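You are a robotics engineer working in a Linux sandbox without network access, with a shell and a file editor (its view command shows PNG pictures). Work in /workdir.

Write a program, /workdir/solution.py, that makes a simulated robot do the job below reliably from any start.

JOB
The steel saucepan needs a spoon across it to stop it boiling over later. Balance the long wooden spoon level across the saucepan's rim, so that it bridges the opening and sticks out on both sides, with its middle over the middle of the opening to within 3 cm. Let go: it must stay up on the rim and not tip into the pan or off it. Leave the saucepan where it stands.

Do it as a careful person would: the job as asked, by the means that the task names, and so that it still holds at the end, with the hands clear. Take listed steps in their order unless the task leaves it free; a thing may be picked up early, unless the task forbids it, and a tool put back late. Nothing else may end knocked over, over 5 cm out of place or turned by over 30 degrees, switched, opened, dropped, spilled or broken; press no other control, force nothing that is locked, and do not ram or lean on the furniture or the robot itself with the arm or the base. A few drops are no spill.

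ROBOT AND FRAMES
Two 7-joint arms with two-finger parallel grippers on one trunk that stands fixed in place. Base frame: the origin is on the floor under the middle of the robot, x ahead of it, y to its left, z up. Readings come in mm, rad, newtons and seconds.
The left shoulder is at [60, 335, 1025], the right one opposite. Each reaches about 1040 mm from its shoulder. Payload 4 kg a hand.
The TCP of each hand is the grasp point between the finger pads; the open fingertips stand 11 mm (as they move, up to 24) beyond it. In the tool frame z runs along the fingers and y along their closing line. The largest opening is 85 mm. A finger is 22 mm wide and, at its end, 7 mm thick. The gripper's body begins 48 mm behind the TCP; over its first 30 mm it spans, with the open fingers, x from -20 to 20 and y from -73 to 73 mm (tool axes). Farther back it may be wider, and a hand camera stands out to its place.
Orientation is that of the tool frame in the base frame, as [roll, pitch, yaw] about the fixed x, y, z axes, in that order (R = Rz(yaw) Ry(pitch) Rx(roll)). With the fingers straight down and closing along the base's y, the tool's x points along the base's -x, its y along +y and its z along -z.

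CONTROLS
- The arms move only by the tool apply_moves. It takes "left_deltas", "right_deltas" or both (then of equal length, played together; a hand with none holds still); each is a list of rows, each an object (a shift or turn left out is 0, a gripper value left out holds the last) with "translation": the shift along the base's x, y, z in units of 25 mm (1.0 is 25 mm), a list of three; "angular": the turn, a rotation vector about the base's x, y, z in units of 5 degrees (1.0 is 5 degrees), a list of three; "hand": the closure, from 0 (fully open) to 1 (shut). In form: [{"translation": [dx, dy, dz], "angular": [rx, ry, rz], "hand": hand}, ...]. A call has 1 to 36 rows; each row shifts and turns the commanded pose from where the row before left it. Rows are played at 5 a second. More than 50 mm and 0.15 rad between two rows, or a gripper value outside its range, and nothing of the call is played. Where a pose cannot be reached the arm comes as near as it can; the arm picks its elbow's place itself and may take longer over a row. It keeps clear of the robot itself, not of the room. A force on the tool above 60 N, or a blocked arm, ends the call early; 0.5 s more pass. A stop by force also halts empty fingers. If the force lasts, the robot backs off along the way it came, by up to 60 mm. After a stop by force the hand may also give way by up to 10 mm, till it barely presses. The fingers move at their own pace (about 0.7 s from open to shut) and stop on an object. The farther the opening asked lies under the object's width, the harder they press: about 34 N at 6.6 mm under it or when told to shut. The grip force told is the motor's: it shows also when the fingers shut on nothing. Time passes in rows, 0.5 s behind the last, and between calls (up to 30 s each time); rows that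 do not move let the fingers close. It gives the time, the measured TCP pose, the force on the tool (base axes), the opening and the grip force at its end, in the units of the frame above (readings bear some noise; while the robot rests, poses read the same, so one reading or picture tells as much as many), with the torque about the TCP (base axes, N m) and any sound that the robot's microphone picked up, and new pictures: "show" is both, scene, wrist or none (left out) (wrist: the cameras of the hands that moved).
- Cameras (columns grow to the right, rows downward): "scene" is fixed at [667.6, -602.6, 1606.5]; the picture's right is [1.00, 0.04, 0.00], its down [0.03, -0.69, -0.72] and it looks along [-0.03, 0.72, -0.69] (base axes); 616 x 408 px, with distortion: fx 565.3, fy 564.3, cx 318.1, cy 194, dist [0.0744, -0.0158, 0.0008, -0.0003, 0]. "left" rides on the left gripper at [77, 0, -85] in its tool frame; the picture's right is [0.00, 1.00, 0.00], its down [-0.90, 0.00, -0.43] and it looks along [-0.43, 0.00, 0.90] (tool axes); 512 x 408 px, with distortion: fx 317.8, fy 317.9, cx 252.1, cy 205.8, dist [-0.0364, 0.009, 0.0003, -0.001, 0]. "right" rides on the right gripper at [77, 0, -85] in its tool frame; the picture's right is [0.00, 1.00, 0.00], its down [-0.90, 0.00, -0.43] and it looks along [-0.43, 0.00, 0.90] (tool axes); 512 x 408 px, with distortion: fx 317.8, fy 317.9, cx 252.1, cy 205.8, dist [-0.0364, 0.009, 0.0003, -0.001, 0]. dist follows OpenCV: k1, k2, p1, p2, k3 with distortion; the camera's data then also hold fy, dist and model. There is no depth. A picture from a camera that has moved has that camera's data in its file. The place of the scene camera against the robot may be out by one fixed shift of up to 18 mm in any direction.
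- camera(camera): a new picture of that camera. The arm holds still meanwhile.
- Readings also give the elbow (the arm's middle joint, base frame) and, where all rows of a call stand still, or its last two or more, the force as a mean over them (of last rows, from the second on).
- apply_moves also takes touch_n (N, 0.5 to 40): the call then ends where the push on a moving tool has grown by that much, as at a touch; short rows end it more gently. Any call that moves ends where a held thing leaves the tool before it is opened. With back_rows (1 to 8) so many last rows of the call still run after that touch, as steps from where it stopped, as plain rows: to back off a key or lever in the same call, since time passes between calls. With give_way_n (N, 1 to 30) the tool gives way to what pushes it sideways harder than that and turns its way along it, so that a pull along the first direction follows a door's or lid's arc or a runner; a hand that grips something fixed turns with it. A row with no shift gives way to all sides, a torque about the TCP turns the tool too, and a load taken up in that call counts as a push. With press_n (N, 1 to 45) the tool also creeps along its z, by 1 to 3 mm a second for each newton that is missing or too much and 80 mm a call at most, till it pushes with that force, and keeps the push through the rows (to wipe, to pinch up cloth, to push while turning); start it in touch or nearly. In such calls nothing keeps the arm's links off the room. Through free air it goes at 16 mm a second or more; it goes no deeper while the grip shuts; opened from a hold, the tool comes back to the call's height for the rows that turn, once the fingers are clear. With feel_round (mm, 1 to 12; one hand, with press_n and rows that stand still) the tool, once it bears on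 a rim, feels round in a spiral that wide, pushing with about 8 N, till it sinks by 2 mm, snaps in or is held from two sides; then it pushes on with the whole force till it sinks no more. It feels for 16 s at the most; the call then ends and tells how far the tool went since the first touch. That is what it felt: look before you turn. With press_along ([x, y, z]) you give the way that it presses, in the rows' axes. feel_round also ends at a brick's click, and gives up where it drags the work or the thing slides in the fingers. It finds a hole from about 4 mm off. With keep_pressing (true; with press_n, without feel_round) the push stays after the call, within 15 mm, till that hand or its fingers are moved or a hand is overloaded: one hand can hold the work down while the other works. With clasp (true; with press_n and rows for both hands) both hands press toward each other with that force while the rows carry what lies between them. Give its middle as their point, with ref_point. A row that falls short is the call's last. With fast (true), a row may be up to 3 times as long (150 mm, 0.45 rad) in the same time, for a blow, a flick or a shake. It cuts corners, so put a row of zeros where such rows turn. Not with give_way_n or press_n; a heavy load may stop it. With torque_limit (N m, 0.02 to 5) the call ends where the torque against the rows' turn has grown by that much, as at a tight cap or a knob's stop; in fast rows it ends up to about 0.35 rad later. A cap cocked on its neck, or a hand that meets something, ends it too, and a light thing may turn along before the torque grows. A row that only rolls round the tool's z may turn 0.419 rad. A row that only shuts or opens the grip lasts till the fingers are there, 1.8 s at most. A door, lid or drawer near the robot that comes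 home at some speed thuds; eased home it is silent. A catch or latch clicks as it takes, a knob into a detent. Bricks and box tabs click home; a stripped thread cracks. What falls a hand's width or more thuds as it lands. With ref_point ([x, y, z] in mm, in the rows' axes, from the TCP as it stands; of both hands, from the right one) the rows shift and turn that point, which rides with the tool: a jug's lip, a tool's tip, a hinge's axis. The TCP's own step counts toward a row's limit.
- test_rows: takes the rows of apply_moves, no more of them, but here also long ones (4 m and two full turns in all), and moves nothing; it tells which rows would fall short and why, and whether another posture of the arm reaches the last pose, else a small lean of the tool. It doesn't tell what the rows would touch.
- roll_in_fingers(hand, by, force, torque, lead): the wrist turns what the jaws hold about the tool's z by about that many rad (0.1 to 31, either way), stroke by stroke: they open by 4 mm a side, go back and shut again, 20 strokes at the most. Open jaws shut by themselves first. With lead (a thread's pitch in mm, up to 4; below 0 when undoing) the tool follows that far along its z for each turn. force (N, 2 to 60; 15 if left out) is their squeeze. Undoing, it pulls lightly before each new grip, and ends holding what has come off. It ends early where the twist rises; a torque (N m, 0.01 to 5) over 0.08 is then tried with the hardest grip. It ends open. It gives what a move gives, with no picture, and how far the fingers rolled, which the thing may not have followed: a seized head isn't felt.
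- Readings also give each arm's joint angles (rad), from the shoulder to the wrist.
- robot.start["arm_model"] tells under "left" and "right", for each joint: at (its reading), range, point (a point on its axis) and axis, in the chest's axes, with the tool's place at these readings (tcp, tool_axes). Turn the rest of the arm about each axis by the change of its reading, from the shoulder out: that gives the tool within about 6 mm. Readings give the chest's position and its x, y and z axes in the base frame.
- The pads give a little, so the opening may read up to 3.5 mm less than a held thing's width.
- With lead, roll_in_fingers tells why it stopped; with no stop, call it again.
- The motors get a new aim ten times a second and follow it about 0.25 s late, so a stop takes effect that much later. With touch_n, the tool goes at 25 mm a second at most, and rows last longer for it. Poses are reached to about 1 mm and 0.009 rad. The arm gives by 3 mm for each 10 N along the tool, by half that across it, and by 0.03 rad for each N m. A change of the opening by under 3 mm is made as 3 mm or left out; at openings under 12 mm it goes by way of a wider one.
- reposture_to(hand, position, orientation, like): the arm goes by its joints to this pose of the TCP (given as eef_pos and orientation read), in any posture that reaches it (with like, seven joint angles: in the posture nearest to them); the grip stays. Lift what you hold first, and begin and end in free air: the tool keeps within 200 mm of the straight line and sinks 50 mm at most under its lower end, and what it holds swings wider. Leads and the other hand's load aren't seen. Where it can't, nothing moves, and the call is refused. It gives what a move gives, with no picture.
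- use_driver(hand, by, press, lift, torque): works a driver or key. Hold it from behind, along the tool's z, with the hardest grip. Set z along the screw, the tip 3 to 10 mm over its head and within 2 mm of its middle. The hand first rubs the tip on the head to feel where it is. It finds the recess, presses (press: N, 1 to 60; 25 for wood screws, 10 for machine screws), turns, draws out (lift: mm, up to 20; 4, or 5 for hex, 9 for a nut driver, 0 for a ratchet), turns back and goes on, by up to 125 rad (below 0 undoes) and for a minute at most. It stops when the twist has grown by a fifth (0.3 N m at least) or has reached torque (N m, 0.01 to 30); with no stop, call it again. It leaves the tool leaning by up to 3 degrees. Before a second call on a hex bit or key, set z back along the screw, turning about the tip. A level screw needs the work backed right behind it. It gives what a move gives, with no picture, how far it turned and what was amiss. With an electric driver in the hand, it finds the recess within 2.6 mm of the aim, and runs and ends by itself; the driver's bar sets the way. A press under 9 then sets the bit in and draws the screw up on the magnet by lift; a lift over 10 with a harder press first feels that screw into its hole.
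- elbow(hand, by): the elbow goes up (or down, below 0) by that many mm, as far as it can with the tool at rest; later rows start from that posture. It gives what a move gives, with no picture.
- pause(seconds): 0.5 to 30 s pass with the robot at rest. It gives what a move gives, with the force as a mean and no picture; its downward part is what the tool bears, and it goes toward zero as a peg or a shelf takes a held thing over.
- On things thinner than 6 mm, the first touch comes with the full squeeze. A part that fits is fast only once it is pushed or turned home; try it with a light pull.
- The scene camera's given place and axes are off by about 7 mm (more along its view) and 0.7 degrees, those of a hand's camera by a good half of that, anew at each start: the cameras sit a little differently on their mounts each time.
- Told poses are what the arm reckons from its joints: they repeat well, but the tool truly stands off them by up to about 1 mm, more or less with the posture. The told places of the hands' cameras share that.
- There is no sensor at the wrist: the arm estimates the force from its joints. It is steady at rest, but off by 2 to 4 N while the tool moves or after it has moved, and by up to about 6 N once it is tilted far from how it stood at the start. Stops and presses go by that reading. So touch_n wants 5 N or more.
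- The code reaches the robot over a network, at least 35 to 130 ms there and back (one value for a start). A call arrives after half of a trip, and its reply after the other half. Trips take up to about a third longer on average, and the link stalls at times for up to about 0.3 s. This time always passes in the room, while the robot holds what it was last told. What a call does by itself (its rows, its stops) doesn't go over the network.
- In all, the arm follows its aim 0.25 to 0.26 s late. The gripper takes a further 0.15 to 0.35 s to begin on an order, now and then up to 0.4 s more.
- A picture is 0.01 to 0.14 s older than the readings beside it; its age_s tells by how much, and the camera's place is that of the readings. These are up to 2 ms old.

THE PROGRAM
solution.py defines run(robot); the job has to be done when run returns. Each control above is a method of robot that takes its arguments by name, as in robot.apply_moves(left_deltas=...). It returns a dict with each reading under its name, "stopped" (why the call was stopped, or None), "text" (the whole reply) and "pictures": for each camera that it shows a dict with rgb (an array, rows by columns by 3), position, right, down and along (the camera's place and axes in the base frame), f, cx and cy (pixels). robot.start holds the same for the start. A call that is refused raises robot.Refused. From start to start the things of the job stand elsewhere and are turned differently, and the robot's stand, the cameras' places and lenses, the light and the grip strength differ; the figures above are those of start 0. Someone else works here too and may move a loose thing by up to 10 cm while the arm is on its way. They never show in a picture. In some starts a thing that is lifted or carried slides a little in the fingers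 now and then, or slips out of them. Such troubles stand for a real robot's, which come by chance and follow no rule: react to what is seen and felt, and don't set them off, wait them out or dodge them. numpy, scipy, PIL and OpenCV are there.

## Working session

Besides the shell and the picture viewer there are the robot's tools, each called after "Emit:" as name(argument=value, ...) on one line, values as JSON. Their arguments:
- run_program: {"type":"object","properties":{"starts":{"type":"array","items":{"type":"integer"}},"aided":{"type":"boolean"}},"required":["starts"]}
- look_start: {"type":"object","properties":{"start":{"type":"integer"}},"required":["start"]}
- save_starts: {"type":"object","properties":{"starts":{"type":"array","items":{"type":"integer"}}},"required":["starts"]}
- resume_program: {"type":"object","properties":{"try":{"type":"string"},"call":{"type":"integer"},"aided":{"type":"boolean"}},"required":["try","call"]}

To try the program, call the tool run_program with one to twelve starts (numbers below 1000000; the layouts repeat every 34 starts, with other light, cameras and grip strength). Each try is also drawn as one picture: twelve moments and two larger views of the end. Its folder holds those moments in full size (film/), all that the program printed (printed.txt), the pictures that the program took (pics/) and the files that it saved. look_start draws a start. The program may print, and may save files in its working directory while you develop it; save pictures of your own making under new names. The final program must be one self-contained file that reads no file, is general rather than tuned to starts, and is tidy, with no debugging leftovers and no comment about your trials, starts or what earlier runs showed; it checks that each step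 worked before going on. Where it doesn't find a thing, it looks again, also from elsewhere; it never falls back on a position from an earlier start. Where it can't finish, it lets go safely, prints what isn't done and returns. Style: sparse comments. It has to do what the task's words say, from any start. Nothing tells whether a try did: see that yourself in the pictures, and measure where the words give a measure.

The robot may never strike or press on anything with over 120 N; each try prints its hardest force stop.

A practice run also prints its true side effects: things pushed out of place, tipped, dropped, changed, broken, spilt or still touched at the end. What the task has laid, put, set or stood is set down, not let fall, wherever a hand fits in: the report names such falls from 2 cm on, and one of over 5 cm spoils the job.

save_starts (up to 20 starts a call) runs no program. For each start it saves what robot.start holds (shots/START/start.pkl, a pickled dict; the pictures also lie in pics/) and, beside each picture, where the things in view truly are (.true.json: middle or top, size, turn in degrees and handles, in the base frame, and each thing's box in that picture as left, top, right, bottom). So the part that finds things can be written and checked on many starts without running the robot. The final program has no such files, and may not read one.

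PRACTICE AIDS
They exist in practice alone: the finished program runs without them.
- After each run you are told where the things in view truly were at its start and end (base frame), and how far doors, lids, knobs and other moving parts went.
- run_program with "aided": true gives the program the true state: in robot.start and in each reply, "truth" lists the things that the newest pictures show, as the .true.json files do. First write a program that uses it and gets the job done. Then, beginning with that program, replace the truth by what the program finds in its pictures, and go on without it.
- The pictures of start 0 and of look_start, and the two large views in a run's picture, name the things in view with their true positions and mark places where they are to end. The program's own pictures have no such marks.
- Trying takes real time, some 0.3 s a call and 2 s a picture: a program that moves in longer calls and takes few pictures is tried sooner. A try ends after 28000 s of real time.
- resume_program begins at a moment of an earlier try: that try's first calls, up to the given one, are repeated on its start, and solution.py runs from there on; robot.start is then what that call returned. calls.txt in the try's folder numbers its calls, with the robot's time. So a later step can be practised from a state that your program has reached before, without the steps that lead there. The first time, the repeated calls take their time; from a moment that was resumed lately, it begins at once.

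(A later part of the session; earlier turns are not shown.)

```bash
cd /workdir; cat src/e_job.py; cat build.py dev/hook.py
```

```text
class Setback(Exception):
    """A step didn't work out; the job starts over from a new look."""


def fingertip_reach(opening):
    return 24.5 - 13.5 * ((opening - 11) / 74) ** 2


def lookout(camera, target_y, lean):
    """The tool pose that puts its camera there, rolled toward the counter at target_y."""
    axes = tool_axes(0.0, rad(lean), np.clip(np.arctan2(target_y - camera[1], 480), -0.7, 0.7))
    return Pose(np.array(camera) - axes @ CAMERA_ON_TOOL, axes)


class Job:
    def __init__(self, robot):
        self.robot = robot
        self.readings = dict(robot.start)
        self.focus = np.mean([self.tool(arm).at[1] for arm in SIDES])
        self.level = None
        self.level_felt = False
        self.holder = None
        self.dislikes = dict.fromkeys(SIDES, 0.0)

    def tool(self, arm):
        return Pose(np.array(self.readings[arm + "_eef_pos"], float),
                    Rotation.from_euler("xyz", self.readings[arm + "_orientation"]).as_matrix())

    def note(self, reply):
        self.readings.update(reply)
        if self.holder and self.readings[self.holder + "_width"] < 5:
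            self.holder = None
            raise Setback("the spoon slipped out of the fingers")
        return reply

    def look(self, *cameras):
        return [View(name, self.note(self.robot.camera(camera=name))["pictures"][name]) for name in cameras]

    def travel(self, arm, goal, step=35.0, opening=None, **options):
        """Go straight toward the pose; returns why the robot stopped early, if it did."""
        start = self.tool(arm)
        marks = path(arm, start, goal, np.linspace(0, 1, 9)).axes
        turn = Rotation.from_matrix(marks[1:] @ marks[:-1].transpose(0, 2, 1)).magnitude().max() * 8
        count = int(max(np.linalg.norm(goal.at - start.at) / step, turn / 0.1)) + 1
        shares = np.linspace(0, 1, count + 1)
        if count > 4 and not options:
            shares = 0.5 * shares + 0.25 * (1 - np.cos(np.pi * shares))
        way = path(arm, start, goal, shares)
        turns = Rotation.from_matrix(way.axes[1:] @ way.axes[:-1].transpose(0, 2, 1)).as_rotvec(degrees=True)
        rows = [{"translation": (shift / 25).tolist(), "angular": (spin / 5).tolist()}
                for shift, spin in zip(np.diff(way.at, axis=0), turns)]
        if opening is not None:
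            rows[0]["hand"] = 1 - opening / FULL_OPENING
        for first in range(0, count, 36):
            stopped = self.note(self.robot.apply_moves(**{arm + "_deltas": rows[first:first + 36]}, **options))["stopped"]
            if stopped:
                return stopped
        return None

    def move(self, arm, goal, step=35.0, opening=None):
        for _ in range(2):
            stopped = self.travel(arm, goal, step, opening)
            if stopped:
                break
            if np.linalg.norm(self.tool(arm).at - goal.at) < 4:
                return
        self.dislikes[arm] += 3
        raise Setback(f"the {arm} hand didn't get where it should ({stopped or 'out of reach'})")

    def fingers(self, arm, *openings):
        rows = [{"hand": 1 - opening / FULL_OPENING} for opening in openings]
        return self.note(self.robot.apply_moves(**{arm + "_deltas": rows}))[arm + "_width"]

    def feel_down(self, arm, lowest):
        """Lower the tool till it bears on something. The force reading is rough, so only a stop that repeats counts."""
        previous = np.inf
        for _ in range(8):
            if not self.travel(arm, lowest, step=2.0, touch_n=5):
                return False
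            height = self.tool(arm).at[2]
            if height > previous - 1:
                return True
            previous = height
        return False

    def lookouts(self, middle, lean):
        right = max(middle - 230, -330)
        places = {"left": max(middle + 230, right + 380), "right": right}
        return {arm: lookout([520, y, 1410], middle + 60 * SIDES[arm], lean) for arm, y in places.items()}

    def unfold(self):
        """Swing both arms up over the counter, with the elbows up and the wrists untwisted."""
        for arm, pose in self.lookouts(self.focus, 31).items():
            self.note(self.robot.reposture_to(hand=arm, position=pose.at.tolist(),
                                              orientation=Rotation.from_matrix(pose.axes).as_euler("xyz").tolist(),
                                              like=joint_angles(arm, pose)[0].tolist()))

    def survey(self):
        """Find the spoon and the pan, from other places too if need be. Returns them and the hands' last views."""
        for shift in (0, 140, -140, 350, -350):
            views = []
            for lean in (31, 45):
                poses = self.lookouts(self.focus + shift, lean)
                for arm in sorted(SIDES, key=lambda arm: SIDES[arm] * (self.tool(arm).at[1] - poses[arm].at[1])):
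                    self.travel(arm, poses[arm], opening=FULL_OPENING)
                views += self.look(*SIDES)
            views += self.look("scene")
            known = self.level is not None
            spoon = find_spoon(views, self.level + np.arange(-8, 220, 8.0) if known else np.arange(700, 1150, 8.0))
            if spoon is None:
                continue
            level = self.level if known else spoon.at[2] - SHAFT_RADIUS
            pan = find_pan(views, level)
            if pan is not None:
                self.level, self.focus = level, (spoon.at[1] + pan.at[1]) / 2
                return spoon, pan, dict(zip(SIDES, views[2:]))
        raise Setback("the spoon and the pan weren't both found")

    def scan(self, views):
        """Step each camera aside for a stereo pair, to learn what else stands on the counter."""
        points = []
        for arm, first in views.items():
            tool = self.tool(arm)
            self.travel(arm, Pose(tool.at - 75 * first.axes[0], tool.axes), step=20)
            points.append(find_clutter(first, *self.look(arm), self.level))
        return np.vstack(points)

    def sight_spoon(self, arm, scene, grip):
        """Correct the spoon's place with the hand's own camera, and make sure that it hasn't been moved."""
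        spoon = track_spoon(self.look(arm), scene.spoon, grip.along)
        if spoon is None or np.linalg.norm((placed(spoon, SPOON_BALLS) - placed(scene.spoon, SPOON_BALLS))[:, :2], axis=1).max() > 15:
            self.dislikes[arm] += 0.5
            raise Setback("the spoon isn't where it was seen")
        scene.spoon = scene.settled(spoon)

    def pick(self, scene, arm, grip):
        def grasp(height):
            return raised(compose(scene.spoon, grip.before), height)

        for height, step in ((scene.lift() + 15, 35), (45, 25)):
            self.move(arm, grasp(height), step, grip.opening)
            self.sight_spoon(arm, scene, grip)
        sink = (fingertip_reach(NARROW_OPENING) - fingertip_reach(grip.opening)) * abs(grasp(0).axes[2, 2])
        if scene.flat:
            self.move(arm, grasp(14), 20)
            if not self.feel_down(arm, grasp(-18)):
                raise Setback("the fingertips didn't find the counter")
            if sink > 0.5:
                self.move(arm, raised(self.tool(arm), sink))
        else:
            self.move(arm, grasp(0), 10)
        tool = self.tool(arm)
        self.sight_spoon(arm, scene, grip)
        if np.linalg.norm((grasp(0).at - tool.at)[:2]) > 8:
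            raise Setback("the spoon isn't between the fingers")
        if not 7 < self.fingers(arm, *np.arange(grip.opening - 4.5, 8, -4.5), 0, 0) < 17:
            self.fingers(arm, grip.opening + 10)
            raise Setback("the fingers didn't close on the shaft")
        self.holder = arm
        if scene.flat and not self.level_felt:
            self.level, self.level_felt = (tool.at + tool.axes @ PAD_CORNER)[2], True
            scene.pan = Pan(np.r_[scene.pan.at[:2], self.level + PAN_HEIGHT], scene.pan.heading)

    def carry(self, scene, arm, grip, goal):
        """Take the spoon to a tool pose above the pan, keeping it low over the counter for as long as there is room."""
        tool = self.tool(arm)
        if scene.flat:
            self.move(arm, raised(tool, 22), 11)
            way = path(arm, self.tool(arm), raised(goal, tool.at[2] + 22 - goal.at[2]), np.linspace(0, 1, 21))
            spoons, hand = compose(way, invert(grip.after)), hand_balls(NARROW_OPENING)
            room = np.min([gap(*thing) for gap in (scene.pan_gap, scene.clutter_gap) for thing in ((way, hand), (spoons, SPOON_BALLS))], 0)
            last = np.argmax((room < 60) | (strain(arm, way) == np.inf)) - 1
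            if last > 0:
                self.move(arm, Pose(way.at[last], way.axes[last]), 25)
            self.move(arm, raised(self.tool(arm), goal.at[2] - self.tool(arm).at[2]), 25)
        else:
            self.move(arm, raised(tool, scene.lift() + 8), 12)
        self.move(arm, goal, 25)

    def sight_both(self, arm, grip, held):
        """Where the pan is, and how the spoon sits in the hand."""
        views = self.look(arm, *(name for name in (*SIDES, "scene") if name != arm))
        pan = find_pan(views, self.level)
        if pan is None:
            raise Setback("the pan isn't in sight")
        tool = self.tool(arm)
        spoon = track_spoon(views, compose(tool, held), grip.along)
        return pan, held if spoon is None else compose(invert(tool), spoon)

    def place(self, scene, arm, grip, yaw):
        def resting(height):
            return raised(compose(seat(pan, yaw), invert(held)), height)

        pan, held = scene.pan, invert(grip.after)
        self.carry(scene, arm, grip, resting(CARRY_MARGIN))
        touching = False
        for _ in range(7):
            pan, held = self.sight_both(arm, grip, held)
            miss = compose(self.tool(arm), held).at - seat(pan, yaw).at
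            if touching and np.hypot(*miss[:2]) < 10 and abs(miss[2]) < 9:
                self.holder = None
                self.fingers(arm, 16, 22, 28, 34, 34)
                return
            if abs(np.sin(yaw - pan.heading)) < 0.4:
                raise Setback("the pan's handle is in the way")
            if touching is not False:
                self.move(arm, raised(self.tool(arm), CARRY_MARGIN - min(miss[2], 0)), 10)
            self.move(arm, resting(CARRY_MARGIN), 15)
            touching = np.hypot(*miss[:2]) < 20 and (self.feel_down(arm, resting(-12)) or None)
        raise Setback("the spoon didn't come to rest on the rim")

    def put_back(self, arm, pickup, height):
        """Set the held spoon down where it was taken up."""
        if self.tool(arm).at[2] > pickup.at[2] + 30:
            self.travel(arm, raised(self.tool(arm), max(pickup.at[2] + height - self.tool(arm).at[2], 0)), 20)
            self.travel(arm, raised(pickup, height), 25)
        self.travel(arm, raised(pickup, 12), 20)
        self.feel_down(arm, raised(pickup, -6))
        self.holder = None
        self.fingers(arm, 20, NARROW_OPENING, NARROW_OPENING)

    def attempt(self, scene):
        plan = scene.plan(self.dislikes)
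        if plan is None:
            raise Setback("there is no safe way to take the spoon to the pan")
        arm, idle = sorted(SIDES, key=lambda name: name != plan.arm)
        self.travel(idle, lookout([500, np.clip(self.focus + 450 * SIDES[idle], -370, 600), 1450], self.focus, 40))
        try:
            self.pick(scene, arm, plan.grip)
            pickup = self.tool(arm)
            try:
                self.place(scene, arm, plan.grip, plan.yaw)
            finally:
                if self.holder:
                    self.put_back(arm, pickup, scene.lift() + 8)
        finally:
            tool = self.tool(arm)
            self.travel(arm, raised(tool, max(40, self.level + PAN_HEIGHT + 55 - tool.at[2])), 20)

    def work(self):
        """Returns None once the spoon is seen to lie across the rim, else what went wrong last."""
        self.unfold()
        trouble = None
        for tries_left in range(8, -1, -1):
            spoon, pan, views = self.survey()
            miss = spoon.at - pan.at - SHAFT_RADIUS * UP
            if np.hypot(*miss[:2]) < 22 and abs(miss[2]) < 16 and abs(spoon.axes[2, 0]) < 0.1:
                print(f"The spoon lies across the rim, its middle {np.hypot(*miss[:2]):.0f} mm from the middle of the opening.")
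                return None
            if not tries_left:
                return trouble
            try:
                self.attempt(Scene(spoon, pan, self.level, self.scan(views)))
                trouble = "it didn't stay where it was laid"
                self.focus = pan.at[1]
            except Setback as setback:
                trouble = str(setback)
                print(f"Looking again: {trouble}.")


def run(robot):
    try:
        trouble = Job(robot).work()
    except (Setback, robot.Refused) as error:
        trouble = str(error)
    if trouble:
        print(f"Not done: the spoon isn't balanced across the saucepan ({trouble}).")
import glob,sys
src='\n\n'.join(open(f).read().strip('\n')+'\n' for f in sorted(glob.glob('/workdir/src/*.py')))
for extra in sys.argv[1:]: src+=open(f'/workdir/dev/{extra}.py').read()
open('/workdir/solution.py','w').write(src); compile(src,'s','exec'); print(src.count('\n'),'lines')


# ---- dev hook
import json as _json, sys as _sys
class _Spy:
    def __init__(s,r):
        s.r=r; s.Refused=r.Refused; s.start={k:v for k,v in r.start.items() if k!='truth'}; s.log=[]; s.n=0; s.T={}; s.rec('start',r.start,{})
    def rec(s,name,r,kw):
        f=_sys._getframe(2); st=[]
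        while f and f.f_code.co_name!='run':
            if f.f_code.co_name not in('<listcomp>','<genexpr>'): st.append(f.f_code.co_name)
            f=f.f_back
        tag='/'.join(x for x in st[::-1] if x not in('work','attempt','travel','look'))
        for t in r.get('truth') or []: s.T[t['name']]=t
        s.log.append({'tag':tag,'n':s.n,'time':r.get('time_s'),'truth':r.get('truth'),'pics':list(r.get('pictures') or {}),**{k:r[k] for k in r if k.startswith(('left_','right_'))}})
        _json.dump(s.log,open('log.json','w'))
        line=f"{s.n} {r.get('time_s')} {tag}"
        if name=='camera':
            line+=' cam '+kw['camera']; sp=s.T.get('wooden spoon')
            if sp: line+=f" spoon {sp['centre']} yaw {sp['yaw']} tilt {sp['tilt']} {sp['foot_top_z']} h {sp['handles']}"
        elif name!='start':
            h=kw.get('hand') or next(k for k in kw if k.endswith('_deltas'))[:-7]
            ex=[l[:90] for l in r['text'].split('\n') if not l.startswith(('left_','right_','chest','time','left joints','right joints','stopped'))]
            line+=f" {h} {r[h+'_eef_pos']} w {r[h+'_width']} F {r[h+'_ft_force']} j {np.round(r[h+'_joint angles'],1).tolist()} {(r['stopped'] or '')[:80]} {ex or ''}"
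        open('trace.txt','a').write(line+'\n'); s.n+=1
    def __getattr__(s,name):
        def call(**kw):
            r=getattr(s.r,name)(**kw); s.rec(name,r,kw); return {k:v for k,v in r.items() if k!='truth'}
        return call
def _say(f,fmt):
    def g(*a,**k):
        r=f(*a,**k); open('trace.txt','a').write('      '+f.__name__+' '+('None' if r is None else fmt(r))+'\n'); return r
    return g
_sp=lambda p:f"{np.round(p.at,1)} yaw {np.degrees(bearing(p.axes[:,0])):.1f} pitch {np.degrees(np.arcsin(p.axes[2,0])):.1f}"
find_spoon=_say(find_spoon,_sp); track_spoon=_say(track_spoon,_sp)
find_pan=_say(find_pan,lambda p:f"{np.round(p.at,1)} {np.degrees(p.heading):.0f}")
Scene.plan=_say(Scene.plan,lambda p:f"cost {p.cost:.1f} {p.arm} s {p.grip.along} face {np.degrees(bearing(p.grip.before.axes[:,0])):.0f} lean {np.degrees(np.arcsin(p.grip.before.axes[2,0])):.0f} yaw {np.degrees(wrap(p.yaw)):.0f}")
_run=run
def run(robot): _run(_Spy(robot))
```

```bash
cd /workdir; ls runs runs/011*; cat dev/common.py dev/sets.py dev/t_head.py dev/t_close.py; ls dev
```

```text
runs:
003_start0
004_start0
004_start15
004_start5
005_start1
005_start10
005_start12
005_start2
005_start22
005_start3
005_start4
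005_start49
005_start6
005_start7
005_start8
005_start9
006_start1
006_start3
006_start9
007_start13
007_start14
007_start19
007_start9
008_start34
008_start36
008_start38
008_start39
008_start42
008_start46
008_start49
008_start53
008_start54
008_start55
008_start56
008_start63
009_start35
009_start37
009_start40
009_start41
009_start43
009_start44
009_start45
009_start47
009_start48
009_start50
009_start51
010_start52
010_start57
010_start58
010_start59
010_start60
010_start61
010_start62
010_start64
010_start65
010_start66
010_start67
011_start0
011_start12
011_start15
011_start5

runs/011_start0:
calls.txt
film
film.png
log.json
pics
printed.txt
solution.py
trace.txt

runs/011_start12:
calls.txt
film
film.png
log.json
pics
printed.txt
solution.py
trace.txt

runs/011_start15:
calls.txt
film
film.png
log.json
pics
printed.txt
solution.py
trace.txt

runs/011_start5:
calls.txt
film
film.png
log.json
pics
printed.txt
solution.py
trace.txt
import sys,glob,time; sys.path[:0]=['/workdir','/workdir/dev']
from data import *; from mont import mont
import types
def load():
    m=types.ModuleType('sol'); src=''.join(open(f).read()+'\n\n' for f in sorted(glob.glob('/workdir/src/*.py')))
    exec(compile(src,'sol','exec'),m.__dict__); return m
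S=load()
np.set_printoptions(precision=1,suppress=True,linewidth=170)
def surveys():
    for run in sorted(glob.glob('runs/00[89]_*')+glob.glob('runs/010_*'),key=lambda r:int(r.split('start')[1])):
        V={}
        for tag,P,T,e in frames(run):
            for k,p in P.items(): V[tag,k]=p
        yield run,V,T
def true_spoon(T):
    sp=T['wooden spoon']; c=np.array(sp['centre']); y=np.radians(sp['yaw']); h=np.array(sp['handles'][0])
    return c,y,h
from common import *
def sets(pattern=('runs/00[45]*','runs/01[1-9]*','runs/0[2-9]*')):
    """multi-view sets with the truth: (name, kind, views, T)"""
    for run in sorted(sum((glob.glob(p) for p in pattern),[])):
        if not os.path.exists(run+'/log.json'): continue
        buf=[]
        for tag,P,T,e in frames(run):
            if 'wooden spoon' not in T: break
            if run<'runs/006':
                if tag in('lift1','over','rim','end0'):
                    buf=(buf if 'scene' not in P else [])+list(P.items())
                    if len(buf)==3: yield run[5:]+' '+tag,'hand' if tag!='end0' else 'free',[S.View(k,p) for k,p in buf],T
            elif tag.endswith('sight_both') or tag=='survey':
                buf+=list(P.items())
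                if 'scene' in P:
                    yield f"{run[5:]} {e['n']}",'hand' if tag!='survey' else 'free',[S.View(k,p) for k,p in buf],T; buf=[]
def true_pose(T):
    c,y,h=true_spoon(T); sp=T['wooden spoon']
    pitch=np.arcsin(np.clip((c[2]-h[2]-1.5)/59,-1,1))
    u=np.array([np.cos(y)*np.cos(pitch),np.sin(y)*np.cos(pitch),np.sin(pitch)])
    return S.Pose(c-[0,0,1.7],S.frame_along(u))
from sets import *
from scipy.optimize import minimize
from scipy.spatial.transform import Rotation as Rot
np.set_printoptions(precision=2)
D=[(v,true_pose(T)) for n,k,v,T in sets() if T['wooden spoon']['tilt']<=1]
D+=[([S.View(k,V[t,k]) for t,k in (('A','left'),('B','right'),('A','scene'))],true_pose(T)) for r,V,T in list(surveys())[::3]]
print(len(D))
def f(p):
    S.HEAD_CENTRE=np.array([p[0],0,p[1]]); S.HEAD_RADII=p[2:5].copy(); S.HEAD_AXES=Rot.from_euler('y',-p[5],degrees=True).as_matrix()
    S.RES.clear()
    for v,g in D: S.fit_spoon(v,g,trust=(0.3,60,500))
    r=np.concatenate(S.RES); return np.where(np.isnan(r),0,np.log1p((np.nan_to_num(r)/0.5)**2)).sum()/np.isfinite(r).sum()
p=np.array([107,4,43,24,6,5.]); print(f(p))
for it in range(4):
    for i,h in enumerate((0.7,0.7,0.7,0.4,0.8,1.5)):
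        e=np.eye(6)[i]*h; a,b,c=f(p-e),f(p),f(p+e); d=(a-c)/(2*(a-2*b+c)) if a-2*b+c>0 else 2*np.sign(a-c); p=p+e*np.clip(d,-2,2)
    print(p,f(p))
from common import *
np.set_printoptions(precision=1)
import collections
E=collections.defaultdict(list)
for run in sorted(glob.glob('runs/00[45]*')):
    own=None; keep={}
    for tag,P,T,e in frames(run):
        keep.update(P)
        hands=[k for k in P if k!='scene']
        if tag=='hover1': own=hands[0]
        if tag in('hover1','touch','closed','lift0','lift1','over','rim') and own in P:
            if e[own+'_width']<5: continue
            c,y,h=true_spoon(T); u=np.array([np.cos(y),np.sin(y),0])
            g=S.Pose(np.r_[c[:2]+[4,-4],h[2]],S.frame_along(u))
            sp,m=S.fit_spoon([S.View(own,P[own])],g,reach=14,height_trust=0.5,pitch_trust=20)
            d=sp.at-np.r_[c[:2],h[2]]
            r=np.r_[d@g.axes,np.degrees(S.wrap(S.bearing(sp.axes[:,0])-y)),np.degrees(sp.axes[2,0]),m[0]*100]; E[tag].append(r)
        if tag in('over','end0') and len(hands)==1 and 'scene' not in P:
            views=[S.View(k,p) for k,p in keep.items()]; S.DBG.clear()
            pan=S.find_pan(views,914); c,y=pan_centre(T)
            sp=S.find_spoon(views,np.arange(900,1130,8.)); cs,ys,h=true_spoon(T)
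            print(run[5:],tag,list(keep),None if pan is None else np.r_[pan.at[:2]-c,np.degrees(S.wrap(pan.heading-y))],(np.array(S.DBG[0][:2])*100).round(),(np.array(S.DBG[0][2])*100).round(),None if sp is None else np.r_[sp.at[:2]-cs[:2],sp.at[2]-h[2],np.degrees(sp.axes[2,0])])
for k,v in E.items(): v=np.array(v); print(k,len(v),'mean',v.mean(0),'std',v.std(0)[:5],'min',v.min(0)[5:],'max',abs(v).max(0)[:5])
aided1.py
aided2.py
aided3.py
aided4.py
col.py
common.py
data.py
hook.py
plan0.py
scenes.pkl
sets.py
shape.py
t_align.py
t_close.py
t_clut.py
t_crop.py
t_head.py
t_pan.py
t_plan.py
t_spoon.py
```

```bash
cd /workdir; cat runs/011_start15/trace.txt | cut -c1-260; echo; cat runs/011_start5/trace.txt | cut -c1-260
```

```text
0 0.0 
1 9.2 unfold left [497.7, 148.5, 1303.6] w 85.3 F [-0.9, 0.6, -0.4] j [0.5, -0.0, 0.1, 1.2, -0.1, 1.3, -0.4]  
2 17.7 unfold right [497.2, -237.2, 1303.8] w 85.3 F [1.4, 0.7, -0.5] j [0.1, -0.0, 0.0, 1.3, -0.3, 1.4, -0.1]  
3 18.5 survey right [498.6, -237.2, 1303.6] w 85.3 F [1.5, 0.7, 0.5] j [0.1, -0.0, 0.0, 1.3, -0.3, 1.4, -0.1]  
4 19.2 survey left [497.8, 147.4, 1304.1] w 85.3 F [-0.7, 1.8, 0.6] j [0.5, -0.0, 0.1, 1.2, -0.1, 1.3, -0.4]  
5 None survey cam left spoon [818.0, 16.0, 922.0] yaw -90.0 tilt 0 [914.0, 930.0] h [[818.0, 75.0, 921.0]]
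6 None survey cam right spoon [818.0, 16.0, 922.0] yaw -90.0 tilt 0 [914.0, 930.0] h [[818.0, 75.0, 921.0]]
7 20.6 survey left [525.8, 147.0, 1302.9] w 85.3 F [0.2, 1.6, 0.5] j [0.5, -0.1, 0.1, 1.4, 0.1, 0.9, -0.6]  
8 21.8 survey right [525.3, -236.1, 1302.4] w 85.3 F [-1.0, 1.3, 0.0] j [0.1, -0.1, -0.0, 1.5, -0.2, 1.0, -0.2]  
9 None survey cam left spoon [818.0, 16.0, 922.0] yaw -90.0 tilt 0 [914.0, 930.0] h [[818.0, 75.0, 921.0]]
10 None survey cam right spoon [818.0, 16.0, 922.0] yaw -90.0 tilt 0 [914.0, 930.0] h [[818.0, 75.0, 921.0]]
11 None survey cam scene spoon [818.0, 16.0, 922.0] yaw -90.0 tilt 0 [914.0, 930.0] h [[818.0, 75.0, 921.0]]
      find_spoon [817.9  19.  918.9] yaw -89.9 pitch -0.1
      find_pan [ 773.2 -255.5 1005.7] 184
12 24.7 scan left [526.0, 217.9, 1277.1] w 85.3 F [-0.6, 0.1, 1.3] j [0.4, -0.2, 0.2, 1.6, -0.1, 0.9, -0.3]  
13 None scan cam left spoon [818.0, 16.0, 922.0] yaw -90.0 tilt 0 [914.0, 930.0] h [[818.0, 75.0, 921.0]]
14 26.2 scan right [525.8, -164.4, 1328.3] w 85.3 F [1.1, 0.7, 1.4] j [0.1, -0.1, -0.2, 1.4, -0.0, 1.0, -0.5]  
15 None scan cam right spoon [818.0, 16.0, 922.0] yaw -90.0 tilt 0 [914.0, 930.0] h [[818.0, 75.0, 921.0]]
      plan cost 15.6 left s -20 face 24 lean 52 yaw -54
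16 28.1  right [495.7, -317.2, 1348.1] w 85.3 F [2.1, 2.1, -1.1] j [-0.0, -0.1, 0.3, 1.3, -0.6, 1.4, 0.1]  
17 31.4 pick/move left [813.9, 49.9, 1055.1] w 45.1 F [-2.7, 1.0, 0.1] j [0.0, 1.0, -0.2, 0.7, -0.7, 1.1, 1.3]  
18 None pick/sight_spoon cam left spoon [818.0, 16.0, 922.0] yaw -90.0 tilt 0 [914.0, 930.0] h [[818.0, 75.0, 921.0]]
      track_spoon [825.1  13.7 919.3] yaw -89.9 pitch 1.2
19 32.8 pick/move left [819.8, 45.1, 982.4] w 45.1 F [-3.0, 0.7, 1.4] j [0.0, 1.0, -0.2, 0.8, -0.7, 1.0, 1.4]  
20 None pick/sight_spoon cam left spoon [818.0, 16.0, 922.0] yaw -90.0 tilt 0 [914.0, 930.0] h [[818.0, 75.0, 921.0]]
      track_spoon [825.   14.2 919.5] yaw -89.9 pitch 1.6
21 33.9 pick/move left [820.1, 44.5, 950.4] w 45.1 F [-2.0, 0.5, 1.5] j [0.0, 1.1, -0.2, 0.8, -0.7, 0.9, 1.4]  
22 36.8 pick/feel_down left [820.7, 45.0, 936.4] w 45.1 F [-1.9, 0.6, 2.4] j [0.0, 1.1, -0.2, 0.8, -0.8, 0.9, 1.5] stopped in row 11 (left hand): the force on the tool changed by as much as was a 
23 38.3 pick/feel_down left [820.6, 45.1, 936.4] w 45.1 F [-1.7, 0.4, 2.4] j [0.0, 1.1, -0.2, 0.8, -0.8, 0.9, 1.5] stopped in row 5 (left hand): the force on the tool changed by as much as was as 
24 39.1 pick/move left [820.0, 44.6, 937.3] w 45.1 F [-1.9, 0.4, 0.5] j [0.0, 1.1, -0.2, 0.9, -0.8, 0.9, 1.5]  
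25 None pick/sight_spoon cam left spoon [818.0, 16.0, 922.0] yaw -90.0 tilt 0 [914.0, 930.0] h [[818.0, 75.0, 921.0]]
      track_spoon [825.3  14.4 919.5] yaw -89.9 pitch 1.9
26 42.3 pick/fingers left [820.6, 44.3, 938.1] w 11.1 F [-1.7, 0.2, 2.6] j [0.0, 1.1, -0.2, 0.9, -0.8, 0.9, 1.5]  
27 43.5 place/carry/move left [820.3, 44.4, 959.1] w 0.0 F [-1.5, 0.5, -1.0] j [0.0, 1.0, -0.2, 0.8, -0.8, 0.9, 1.4] stopped in row 3 (left hand): the held thing left the tool; the commanded pose i 
28 45.3  left [820.2, 44.6, 1062.2] w 0.0 F [0.0, 0.3, -1.5] j [0.0, 1.0, -0.2, 0.6, -0.7, 1.1, 1.2]  
29 48.5 survey left [497.7, 74.6, 1303.6] w 85.3 F [0.1, 0.8, 0.4] j [0.8, 0.1, 0.2, 1.2, -0.0, 1.3, -0.6]  
30 49.7 survey right [497.3, -296.8, 1302.9] w 85.3 F [1.2, 0.7, 1.1] j [0.0, -0.0, 0.2, 1.2, -0.3, 1.4, 0.0]  
31 None survey cam left spoon [831.0, 19.0, 922.0] yaw -65.0 tilt 0 [914.0, 930.0] h [[806.0, 73.0, 920.0]]
32 None survey cam right spoon [831.0, 19.0, 922.0] yaw -65.0 tilt 0 [914.0, 930.0] h [[806.0, 73.0, 920.0]]
33 51.0 survey left [525.8, 73.4, 1302.2] w 85.3 F [-1.8, 0.6, 1.3] j [0.8, -0.0, 0.2, 1.4, 0.3, 1.0, -0.8]  
34 52.2 survey right [525.3, -295.9, 1301.0] w 85.3 F [2.2, 1.5, 0.5] j [0.0, -0.1, 0.1, 1.5, -0.3, 1.0, 0.0]  
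35 None survey cam left spoon [831.0, 19.0, 922.0] yaw -65.0 tilt 0 [914.0, 930.0] h [[806.0, 73.0, 920.0]]
36 None survey cam right spoon [831.0, 19.0, 922.0] yaw -65.0 tilt 0 [914.0, 930.0] h [[806.0, 73.0, 920.0]]
37 None survey cam scene spoon [831.0, 19.0, 922.0] yaw -65.0 tilt 0 [914.0, 930.0] h [[806.0, 73.0, 920.0]]
      find_spoon [832.6  22.  915.4] yaw -65.1 pitch -0.1
      find_pan [ 773.3 -257.  1006.6] 184
38 54.9 scan left [525.5, 143.5, 1276.7] w 85.3 F [0.2, 0.6, 1.6] j [0.7, -0.1, 0.3, 1.5, 0.2, 0.9, -0.7]  
39 None scan cam left spoon [831.0, 19.0, 922.0] yaw -65.0 tilt 0 [914.0, 930.0] h [[806.0, 73.0, 920.0]]
40 56.5 scan right [525.4, -224.0, 1322.8] w 85.3 F [1.4, -0.5, 0.8] j [0.1, -0.1, -0.1, 1.4, -0.1, 1.0, -0.3]  
41 None scan cam right spoon [831.0, 19.0, 922.0] yaw -65.0 tilt 0 [914.0, 930.0] h [[806.0, 73.0, 920.0]]
      plan cost 6.5 left s -40 face 0 lean 52 yaw -60
42 58.0  right [496.2, -316.3, 1348.8] w 85.3 F [0.8, 2.3, 1.0] j [-0.0, -0.1, 0.3, 1.3, -0.6, 1.4, 0.1]  
43 61.3 pick/move left [811.1, 68.9, 1057.1] w 35.7 F [-2.9, 0.0, 0.4] j [-0.0, 0.9, -0.2, 0.7, -0.7, 1.1, 1.3]  
44 None pick/sight_spoon cam left spoon [831.0, 19.0, 922.0] yaw -65.0 tilt 0 [914.0, 930.0] h [[806.0, 73.0, 920.0]]
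      track_spoon [838.2  17.7 920.4] yaw -65.0 pitch 0.8
45 62.9 pick/move left [815.8, 64.4, 982.4] w 35.7 F [-1.6, 0.9, 0.3] j [-0.0, 1.0, -0.3, 0.9, -0.7, 0.9, 1.4]  
46 None pick/sight_spoon cam left spoon [831.0, 19.0, 922.0] yaw -65.0 tilt 0 [914.0, 930.0] h [[806.0, 73.0, 920.0]]
      track_spoon [838.2  18.3 920.7] yaw -65.0 pitch 1.2
47 64.0 pick/move left [816.6, 65.6, 951.3] w 35.7 F [-1.7, 0.5, 0.1] j [-0.0, 1.0, -0.3, 0.9, -0.7, 0.9, 1.4]  
48 66.6 pick/feel_down left [816.5, 65.7, 937.6] w 35.7 F [-0.6, 0.3, 2.1] j [-0.0, 1.1, -0.3, 0.9, -0.7, 0.9, 1.5] stopped in row 10 (left hand): the force on the tool changed by as much as was a 
49 68.1 pick/feel_down left [816.7, 65.8, 937.4] w 35.7 F [-1.5, 0.6, 1.8] j [-0.0, 1.1, -0.3, 0.9, -0.7, 0.9, 1.5] stopped in row 5 (left hand): the force on the tool changed by as much as was as 
50 None pick/sight_spoon cam left spoon [831.0, 19.0, 922.0] yaw -65.0 tilt 0 [914.0, 930.0] h [[806.0, 73.0, 920.0]]
      track_spoon [837.9  19.  920.8] yaw -65.0 pitch 1.3
51 72.6 pick/fingers left [815.7, 65.3, 937.8] w 11.5 F [-2.3, 0.8, 2.6] j [-0.0, 1.1, -0.3, 0.9, -0.7, 0.9, 1.5]  
52 73.8 place/carry/move left [816.1, 65.5, 959.3] w 11.5 F [-0.9, 0.3, -2.3] j [-0.0, 1.0, -0.3, 0.9, -0.7, 0.9, 1.4]  
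53 74.8 place/carry/move left [809.1, 37.6, 958.5] w 11.5 F [-0.8, 0.9, 0.1] j [0.0, 1.0, -0.3, 0.9, -0.7, 0.8, 1.4]  
54 76.1 place/carry/move left [808.5, 38.0, 1042.3] w 11.5 F [-0.6, 0.7, -2.1] j [0.0, 0.9, -0.2, 0.8, -0.7, 1.0, 1.3]  
55 79.7 place/carry/move left [744.9, -207.1, 1042.1] w 11.5 F [-1.7, 0.6, -0.7] j [0.5, 0.9, -0.1, 0.8, -0.6, 0.7, 0.8]  
56 None place/sight_both cam left spoon [769.0, -249.0, 1023.0] yaw -60.0 tilt 8 [1001.0, 1045.0] h [[739.0, -197.0, 1026.0]]
57 None place/sight_both cam right spoon [769.0, -249.0, 1023.0] yaw -60.0 tilt 8 [1001.0, 1045.0] h [[739.0, -197.0, 1026.0]]
58 None place/sight_both cam scene spoon [769.0, -249.0, 1023.0] yaw -60.0 tilt 8 [1001.0, 1045.0] h [[739.0, -197.0, 1026.0]]
      find_pan [ 776.1 -263.2 1006.6] 182
      track_spoon [ 773.1 -246.5 1021.8] yaw -59.9 pitch -3.9
59 82.1 place/move left [744.4, -217.2, 1040.6] w 11.5 F [-2.0, 1.1, -1.0] j [0.5, 0.9, -0.1, 0.8, -0.6, 0.6, 0.9]  
60 84.5 place/feel_down left [745.0, -217.3, 1029.9] w 11.5 F [-2.1, 0.2, 1.8] j [0.5, 0.9, -0.2, 0.9, -0.6, 0.6, 1.0] stopped in row 9 (left hand): the force on the tool changed by as much as was as 
61 86.1 place/feel_down left [744.9, -217.4, 1029.9] w 11.5 F [-1.9, 0.0, 2.0] j [0.5, 0.9, -0.2, 0.9, -0.6, 0.5, 1.0] stopped in row 5 (left hand): the force on the tool changed by as much as was as 
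62 None place/sight_both cam left spoon [769.0, -260.0, 1014.0] yaw -60.0 tilt 7 [1003.0, 1025.0] h [[740.0, -209.0, 1013.0]]
63 None place/sight_both cam right spoon [769.0, -260.0, 1014.0] yaw -60.0 tilt 7 [1003.0, 1025.0] h [[740.0, -209.0, 1013.0]]
64 None place/sight_both cam scene spoon [769.0, -260.0, 1014.0] yaw -60.0 tilt 7 [1003.0, 1025.0] h [[740.0, -209.0, 1013.0]]
      find_pan [ 775.4 -260.6 1006.6] 182
      track_spoon [ 773.3 -257.7 1013.3] yaw -60.0 pitch -0.0
65 89.5 place/fingers left [744.8, -217.4, 1029.0] w 33.6 F [-2.2, -0.1, 0.6] j [0.5, 0.9, -0.1, 0.9, -0.6, 0.6, 0.9]  
66 90.7  left [744.6, -217.4, 1069.2] w 33.6 F [-1.5, 0.7, -0.6] j [0.5, 0.9, -0.1, 0.8, -0.6, 0.7, 0.9]  
67 94.3 survey left [497.4, -1.8, 1310.0] w 85.3 F [0.2, 0.0, 0.8] j [1.0, 0.1, 0.5, 1.1, -0.1, 1.2, -0.7]  
68 95.9 survey right [498.3, -327.1, 1298.3] w 85.3 F [0.4, 1.8, 3.2] j [0.1, -0.0, 0.1, 1.2, -0.0, 1.4, 0.0]  
69 None survey cam left spoon [770.0, -260.0, 1014.0] yaw -60.0 tilt 14 [1000.0, 1028.0] h [[740.0, -208.0, 1013.0]]
70 None survey cam right spoon [770.0, -260.0, 1014.0] yaw -60.0 tilt 14 [1000.0, 1028.0] h [[740.0, -208.0, 1013.0]]
71 97.5 survey right [525.1, -326.1, 1295.4] w 85.3 F [0.2, -0.3, 0.8] j [0.1, -0.1, 0.1, 1.5, 0.0, 1.0, -0.0]  
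72 98.9 survey left [526.3, -3.1, 1307.9] w 85.3 F [-1.5, 1.9, 1.6] j [1.2, 0.1, 0.5, 1.3, 0.3, 0.9, -1.0]  
73 None survey cam left spoon [770.0, -260.0, 1014.0] yaw -60.0 tilt 14 [1000.0, 1028.0] h [[740.0, -208.0, 1013.0]]
74 None survey cam right spoon [770.0, -260.0, 1014.0] yaw -60.0 tilt 14 [1000.0, 1028.0] h [[740.0, -208.0, 1013.0]]
75 None survey cam scene spoon [770.0, -260.0, 1014.0] yaw -60.0 tilt 14 [1000.0, 1028.0] h [[740.0, -208.0, 1013.0]]
      find_spoon [ 771.7 -257.1 1006. ] yaw -60.1 pitch 0.1
      find_pan [ 770.6 -260.4 1006.6] 182

0 0.0 
1 9.8 unfold left [497.6, 5.3, 1306.6] w 85.1 F [-0.2, -0.5, -0.5] j [0.7, 0.1, 0.1, 1.1, 0.0, 1.3, -0.8]  
2 17.6 unfold right [497.8, -317.4, 1298.1] w 85.1 F [-1.6, -0.9, 1.5] j [-0.2, -0.0, -0.1, 1.2, -0.1, 1.4, 0.0]  
3 18.4 survey left [497.7, 5.5, 1306.6] w 85.1 F [-1.2, -0.6, 1.1] j [0.7, 0.1, 0.1, 1.1, 0.0, 1.3, -0.8]  
4 19.2 survey right [497.7, -317.7, 1298.3] w 85.1 F [-0.8, -0.9, 1.4] j [-0.2, -0.0, -0.1, 1.2, -0.1, 1.4, 0.0]  
5 None survey cam left spoon [625.0, -360.0, 922.0] yaw -90.0 tilt 0 [914.0, 930.0] h [[625.0, -301.0, 920.0]]
6 None survey cam right spoon [625.0, -360.0, 922.0] yaw -90.0 tilt 0 [914.0, 930.0] h [[625.0, -301.0, 920.0]]
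7 20.6 survey right [525.0, -316.5, 1296.0] w 85.1 F [-0.1, 1.0, 0.3] j [-0.2, -0.1, -0.1, 1.5, -0.2, 1.0, 0.1]  
8 21.7 survey left [526.1, 5.1, 1305.8] w 85.1 F [-2.0, -1.5, -0.9] j [0.8, 0.1, 0.1, 1.3, 0.4, 1.0, -1.0]  
9 None survey cam left spoon [625.0, -360.0, 922.0] yaw -90.0 tilt 0 [914.0, 930.0] h [[625.0, -301.0, 920.0]]
10 None survey cam right spoon [625.0, -360.0, 922.0] yaw -90.0 tilt 0 [914.0, 930.0] h [[625.0, -301.0, 920.0]]
11 None survey cam scene spoon [625.0, -360.0, 922.0] yaw -90.0 tilt 0 [914.0, 930.0] h [[625.0, -301.0, 920.0]]
      find_spoon [ 629.6 -361.1  917.2] yaw -89.8 pitch -0.3
      find_pan [ 762.4 -314.4 1004. ] 0
12 24.6 scan left [525.5, 74.9, 1276.3] w 85.1 F [-2.0, -2.5, 1.9] j [0.7, -0.0, 0.1, 1.5, 0.2, 0.8, -0.9]  
13 None scan cam left spoon [625.0, -360.0, 922.0] yaw -90.0 tilt 0 [914.0, 930.0] h [[625.0, -301.0, 920.0]]
14 26.1 scan right [525.6, -242.2, 1304.8] w 85.1 F [-1.6, 0.7, 1.6] j [-0.2, -0.1, -0.3, 1.4, 0.0, 1.0, -0.2]  
15 None scan cam right spoon [625.0, -360.0, 922.0] yaw -90.0 tilt 0 [914.0, 930.0] h [[625.0, -301.0, 920.0]]
      plan cost 6.5 right s 20 face 180 lean 35 yaw -120
16 27.9  left [495.5, 38.7, 1363.1] w 85.1 F [-2.0, -2.5, 0.7] j [0.7, -0.1, 0.2, 1.3, -0.1, 1.0, -0.8]  
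17 31.9 pick/move right [629.4, -385.2, 1055.6] w 36.3 F [1.3, 0.9, 1.4] j [-0.4, 0.8, -0.1, 0.8, -0.5, 1.8, 1.9]  
18 None pick/sight_spoon cam right spoon [625.0, -360.0, 922.0] yaw -90.0 tilt 0 [914.0, 930.0] h [[625.0, -301.0, 920.0]]
      track_spoon [ 626.3 -356.1  918.3] yaw -89.9 pitch -1.0
19 33.2 pick/move right [626.1, -379.7, 982.6] w 36.3 F [1.0, -0.5, 0.3] j [-0.4, 0.8, -0.1, 1.0, -0.5, 1.6, 2.0]  
20 None pick/sight_spoon cam right spoon [647.0, -307.0, 922.0] yaw -88.0 tilt 0 [914.0, 930.0] h [[646.0, -247.0, 920.0]]
      track_spoon [ 648.  -340.7  917.2] yaw -89.5 pitch 0.0
21 34.7  right [626.1, -380.8, 1058.4] w 36.3 F [0.7, 0.1, -0.9] j [-0.4, 0.8, -0.1, 0.8, -0.5, 1.8, 1.9]  
22 38.5 survey right [498.0, -345.3, 1299.6] w 85.1 F [0.8, 3.1, -0.7] j [-0.0, -0.0, -0.1, 1.2, 0.2, 1.4, -0.0]  
23 39.4 survey left [497.2, -13.9, 1316.9] w 85.1 F [0.8, -1.1, 0.5] j [0.7, 0.1, 0.1, 1.2, -0.1, 1.1, -0.8]  
24 None survey cam left spoon [658.0, -281.0, 922.0] yaw -88.0 tilt 0 [914.0, 930.0] h [[657.0, -221.0, 920.0]]
25 None survey cam right spoon [658.0, -281.0, 922.0] yaw -88.0 tilt 0 [914.0, 930.0] h [[657.0, -221.0, 920.0]]
26 40.8 survey right [525.4, -345.9, 1296.5] w 85.1 F [-0.3, 0.7, 2.0] j [-0.1, -0.1, -0.1, 1.5, 0.1, 1.0, 0.0]  
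27 42.0 survey left [525.6, -15.3, 1315.9] w 85.1 F [-2.3, -0.6, -0.3] j [0.8, 0.0, 0.1, 1.4, 0.2, 0.8, -1.0]  
28 None survey cam left spoon [658.0, -281.0, 922.0] yaw -88.0 tilt 0 [914.0, 930.0] h [[657.0, -221.0, 920.0]]
29 None survey cam right spoon [658.0, -281.0, 922.0] yaw -88.0 tilt 0 [914.0, 930.0] h [[657.0, -221.0, 920.0]]
30 None survey cam scene spoon [658.0, -281.0, 922.0] yaw -88.0 tilt 0 [914.0, 930.0] h [[657.0, -221.0, 920.0]]
      find_spoon [ 661.8 -282.3  918.4] yaw -88.0 pitch -0.8
      find_pan [ 762.8 -315.4 1004. ] 0
31 44.7 scan left [525.2, 47.6, 1272.0] w 85.1 F [-0.3, -2.2, 0.9] j [0.7, -0.1, 0.2, 1.6, 0.1, 0.6, -0.9]  
32 None scan cam left spoon [658.0, -281.0, 922.0] yaw -88.0 tilt 0 [914.0, 930.0] h [[657.0, -221.0, 920.0]]
33 46.3 scan right [526.1, -271.8, 1284.9] w 85.1 F [0.1, 1.1, 1.2] j [0.0, -0.1, -0.3, 1.5, 0.3, 1.0, -0.3]  
34 None scan cam right spoon [658.0, -281.0, 922.0] yaw -88.0 tilt 0 [914.0, 930.0] h [[657.0, -221.0, 920.0]]
      plan cost 11.5 left s -55 face 0 lean 52 yaw -60
35 48.1  right [495.2, -353.4, 1338.0] w 85.1 F [-1.3, 0.8, 0.9] j [-0.1, -0.1, 0.1, 1.3, -0.2, 1.3, 0.1]  
36 52.2 pick/move left [659.6, -215.1, 1054.5] w 36.3 F [-2.9, -1.0, 1.7] j [0.4, 1.0, -0.2, 0.6, -0.6, 1.1, 1.2]  
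37 None pick/sight_spoon cam left spoon [658.0, -281.0, 922.0] yaw -88.0 tilt 0 [914.0, 930.0] h [[657.0, -221.0, 920.0]]
      track_spoon [ 657.3 -283.9  916.7] yaw -88.2 pitch -0.6
38 53.7 pick/move left [655.0, -217.6, 979.2] w 36.3 F [-0.8, -2.3, 0.1] j [0.4, 1.0, -0.3, 0.8, -0.7, 0.9, 1.4]  
39 None pick/sight_spoon cam left spoon [658.0, -281.0, 922.0] yaw -88.0 tilt 0 [914.0, 930.0] h [[657.0, -221.0, 920.0]]
      track_spoon [ 657.2 -279.9  917.4] yaw -87.9 pitch 0.2
40 54.8 pick/move left [655.4, -212.8, 949.2] w 36.3 F [-0.2, -0.7, 1.4] j [0.4, 1.1, -0.3, 0.9, -0.7, 0.9, 1.4]  
41 57.6 pick/feel_down left [654.9, -213.5, 936.5] w 36.6 F [-0.8, -0.7, 1.9] j [0.4, 1.1, -0.3, 0.9, -0.7, 0.9, 1.5] stopped in row 11 (left hand): the force on the tool changed by as much as was a 
42 59.0 pick/feel_down left [655.0, -213.4, 936.4] w 36.6 F [-0.6, -1.0, 1.7] j [0.4, 1.1, -0.3, 0.9, -0.7, 0.9, 1.5] stopped in row 4 (left hand): the force on the tool changed by as much as was as 
43 None pick/sight_spoon cam left spoon [658.0, -281.0, 922.0] yaw -88.0 tilt 0 [914.0, 930.0] h [[657.0, -221.0, 920.0]]
      track_spoon [ 657.2 -278.8  917.3] yaw -87.9 pitch 0.1
44 68.7 pick/fingers left [655.8, -213.1, 937.1] w 11.5 F [-1.0, -1.1, 3.2] j [0.4, 1.1, -0.3, 0.9, -0.7, 0.9, 1.4]  
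45 69.9 place/carry/move left [655.0, -213.1, 958.0] w 11.5 F [-1.9, 0.3, 0.2] j [0.4, 1.0, -0.3, 0.9, -0.7, 0.9, 1.4]  
46 71.3 place/carry/move left [654.4, -213.5, 1040.5] w 11.5 F [-0.5, -1.3, -0.4] j [0.4, 1.0, -0.3, 0.7, -0.6, 1.0, 1.2]  
47 72.8 place/carry/move left [727.7, -252.0, 1041.4] w 11.5 F [-1.6, -0.8, 1.4] j [0.6, 1.0, -0.0, 0.7, -0.6, 0.7, 0.7]  
48 None place/sight_both cam left spoon [761.0, -311.0, 1026.0] yaw -60.0 tilt 6 [1015.0, 1037.0] h [[732.0, -259.0, 1024.0]]
49 None place/sight_both cam right spoon [761.0, -311.0, 1026.0] yaw -60.0 tilt 6 [1015.0, 1037.0] h [[731.0, -259.0, 1025.0]]
50 None place/sight_both cam scene spoon [761.0, -311.0, 1027.0] yaw -60.0 tilt 6 [1016.0, 1037.0] h [[731.0, -259.0, 1025.0]]
      find_pan [ 759.9 -315.7 1005.8] 0
      track_spoon [ 760.7 -310.8 1023.7] yaw -60.0 pitch -0.4
51 74.7 place/move left [723.1, -251.6, 1041.1] w 11.5 F [-1.9, -0.2, 1.1] j [0.6, 1.0, -0.0, 0.7, -0.6, 0.7, 0.8]  
52 77.4 place/feel_down left [723.6, -252.1, 1029.1] w 11.5 F [-1.3, 0.0, 2.3] j [0.6, 1.0, -0.1, 0.8, -0.6, 0.6, 0.8] stopped in row 11 (left hand): the force on the tool changed by as much as was a 
53 78.9 place/feel_down left [723.6, -252.1, 1029.2] w 11.5 F [-1.5, 0.2, 2.6] j [0.6, 1.0, -0.0, 0.8, -0.6, 0.6, 0.8] stopped in row 5 (left hand): the force on the tool changed by as much as was as 
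54 None place/sight_both cam left spoon [757.0, -311.0, 1014.0] yaw -60.0 tilt 6 [1003.0, 1025.0] h [[728.0, -259.0, 1013.0]]
55 None place/sight_both cam right spoon [757.0, -311.0, 1014.0] yaw -60.0 tilt 6 [1003.0, 1025.0] h [[728.0, -259.0, 1013.0]]
56 None place/sight_both cam scene spoon [757.0, -311.0, 1014.0] yaw -60.0 tilt 6 [1003.0, 1025.0] h [[728.0, -259.0, 1013.0]]
      find_pan [ 762.8 -315.7 1005.8] 0
      track_spoon [ 756.5 -310.6 1012. ] yaw -60.0 pitch -0.3
57 82.6 place/fingers left [723.6, -251.9, 1028.8] w 34.0 F [-1.1, 0.1, 1.3] j [0.6, 1.0, -0.0, 0.8, -0.6, 0.7, 0.8]  
58 83.8  left [723.1, -252.2, 1068.6] w 34.0 F [-1.4, 0.7, -0.3] j [0.6, 1.0, -0.0, 0.7, -0.5, 0.8, 0.7]  
59 87.0 survey left [497.9, -9.9, 1315.5] w 85.1 F [-1.2, -0.7, 1.9] j [1.0, 0.1, 0.4, 1.2, -0.2, 1.1, -0.7]  
60 88.1 survey right [497.6, -340.9, 1298.1] w 85.1 F [-0.4, 2.1, 2.3] j [-0.0, -0.0, -0.1, 1.2, 0.1, 1.4, -0.0]  
61 None survey cam left spoon [756.0, -311.0, 1014.0] yaw -60.0 tilt 1 [1005.0, 1023.0] h [[727.0, -259.0, 1013.0]]
62 None survey cam right spoon [756.0, -311.0, 1014.0] yaw -60.0 tilt 1 [1005.0, 1023.0] h [[727.0, -259.0, 1013.0]]
63 89.5 survey right [525.2, -340.5, 1296.4] w 85.1 F [1.0, 1.5, 1.5] j [-0.0, -0.1, -0.0, 1.5, 0.1, 1.0, 0.0]  
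64 90.7 survey left [525.8, -11.6, 1314.1] w 85.1 F [-1.9, -1.6, 1.2] j [1.1, 0.0, 0.4, 1.4, 0.2, 0.8, -1.0]  
65 None survey cam left spoon [756.0, -311.0, 1014.0] yaw -60.0 tilt 1 [1005.0, 1023.0] h [[727.0, -259.0, 1013.0]]
66 None survey cam right spoon [756.0, -311.0, 1014.0] yaw -60.0 tilt 1 [1005.0, 1023.0] h [[727.0, -259.0, 1013.0]]
67 None survey cam scene spoon [756.0, -311.0, 1014.0] yaw -60.0 tilt 1 [1005.0, 1023.0] h [[727.0, -259.0, 1013.0]]
      find_spoon [ 760.2 -311.  1010.5] yaw -60.0 pitch -0.3
      find_pan [ 761.3 -313.9 1005.8] 0
```

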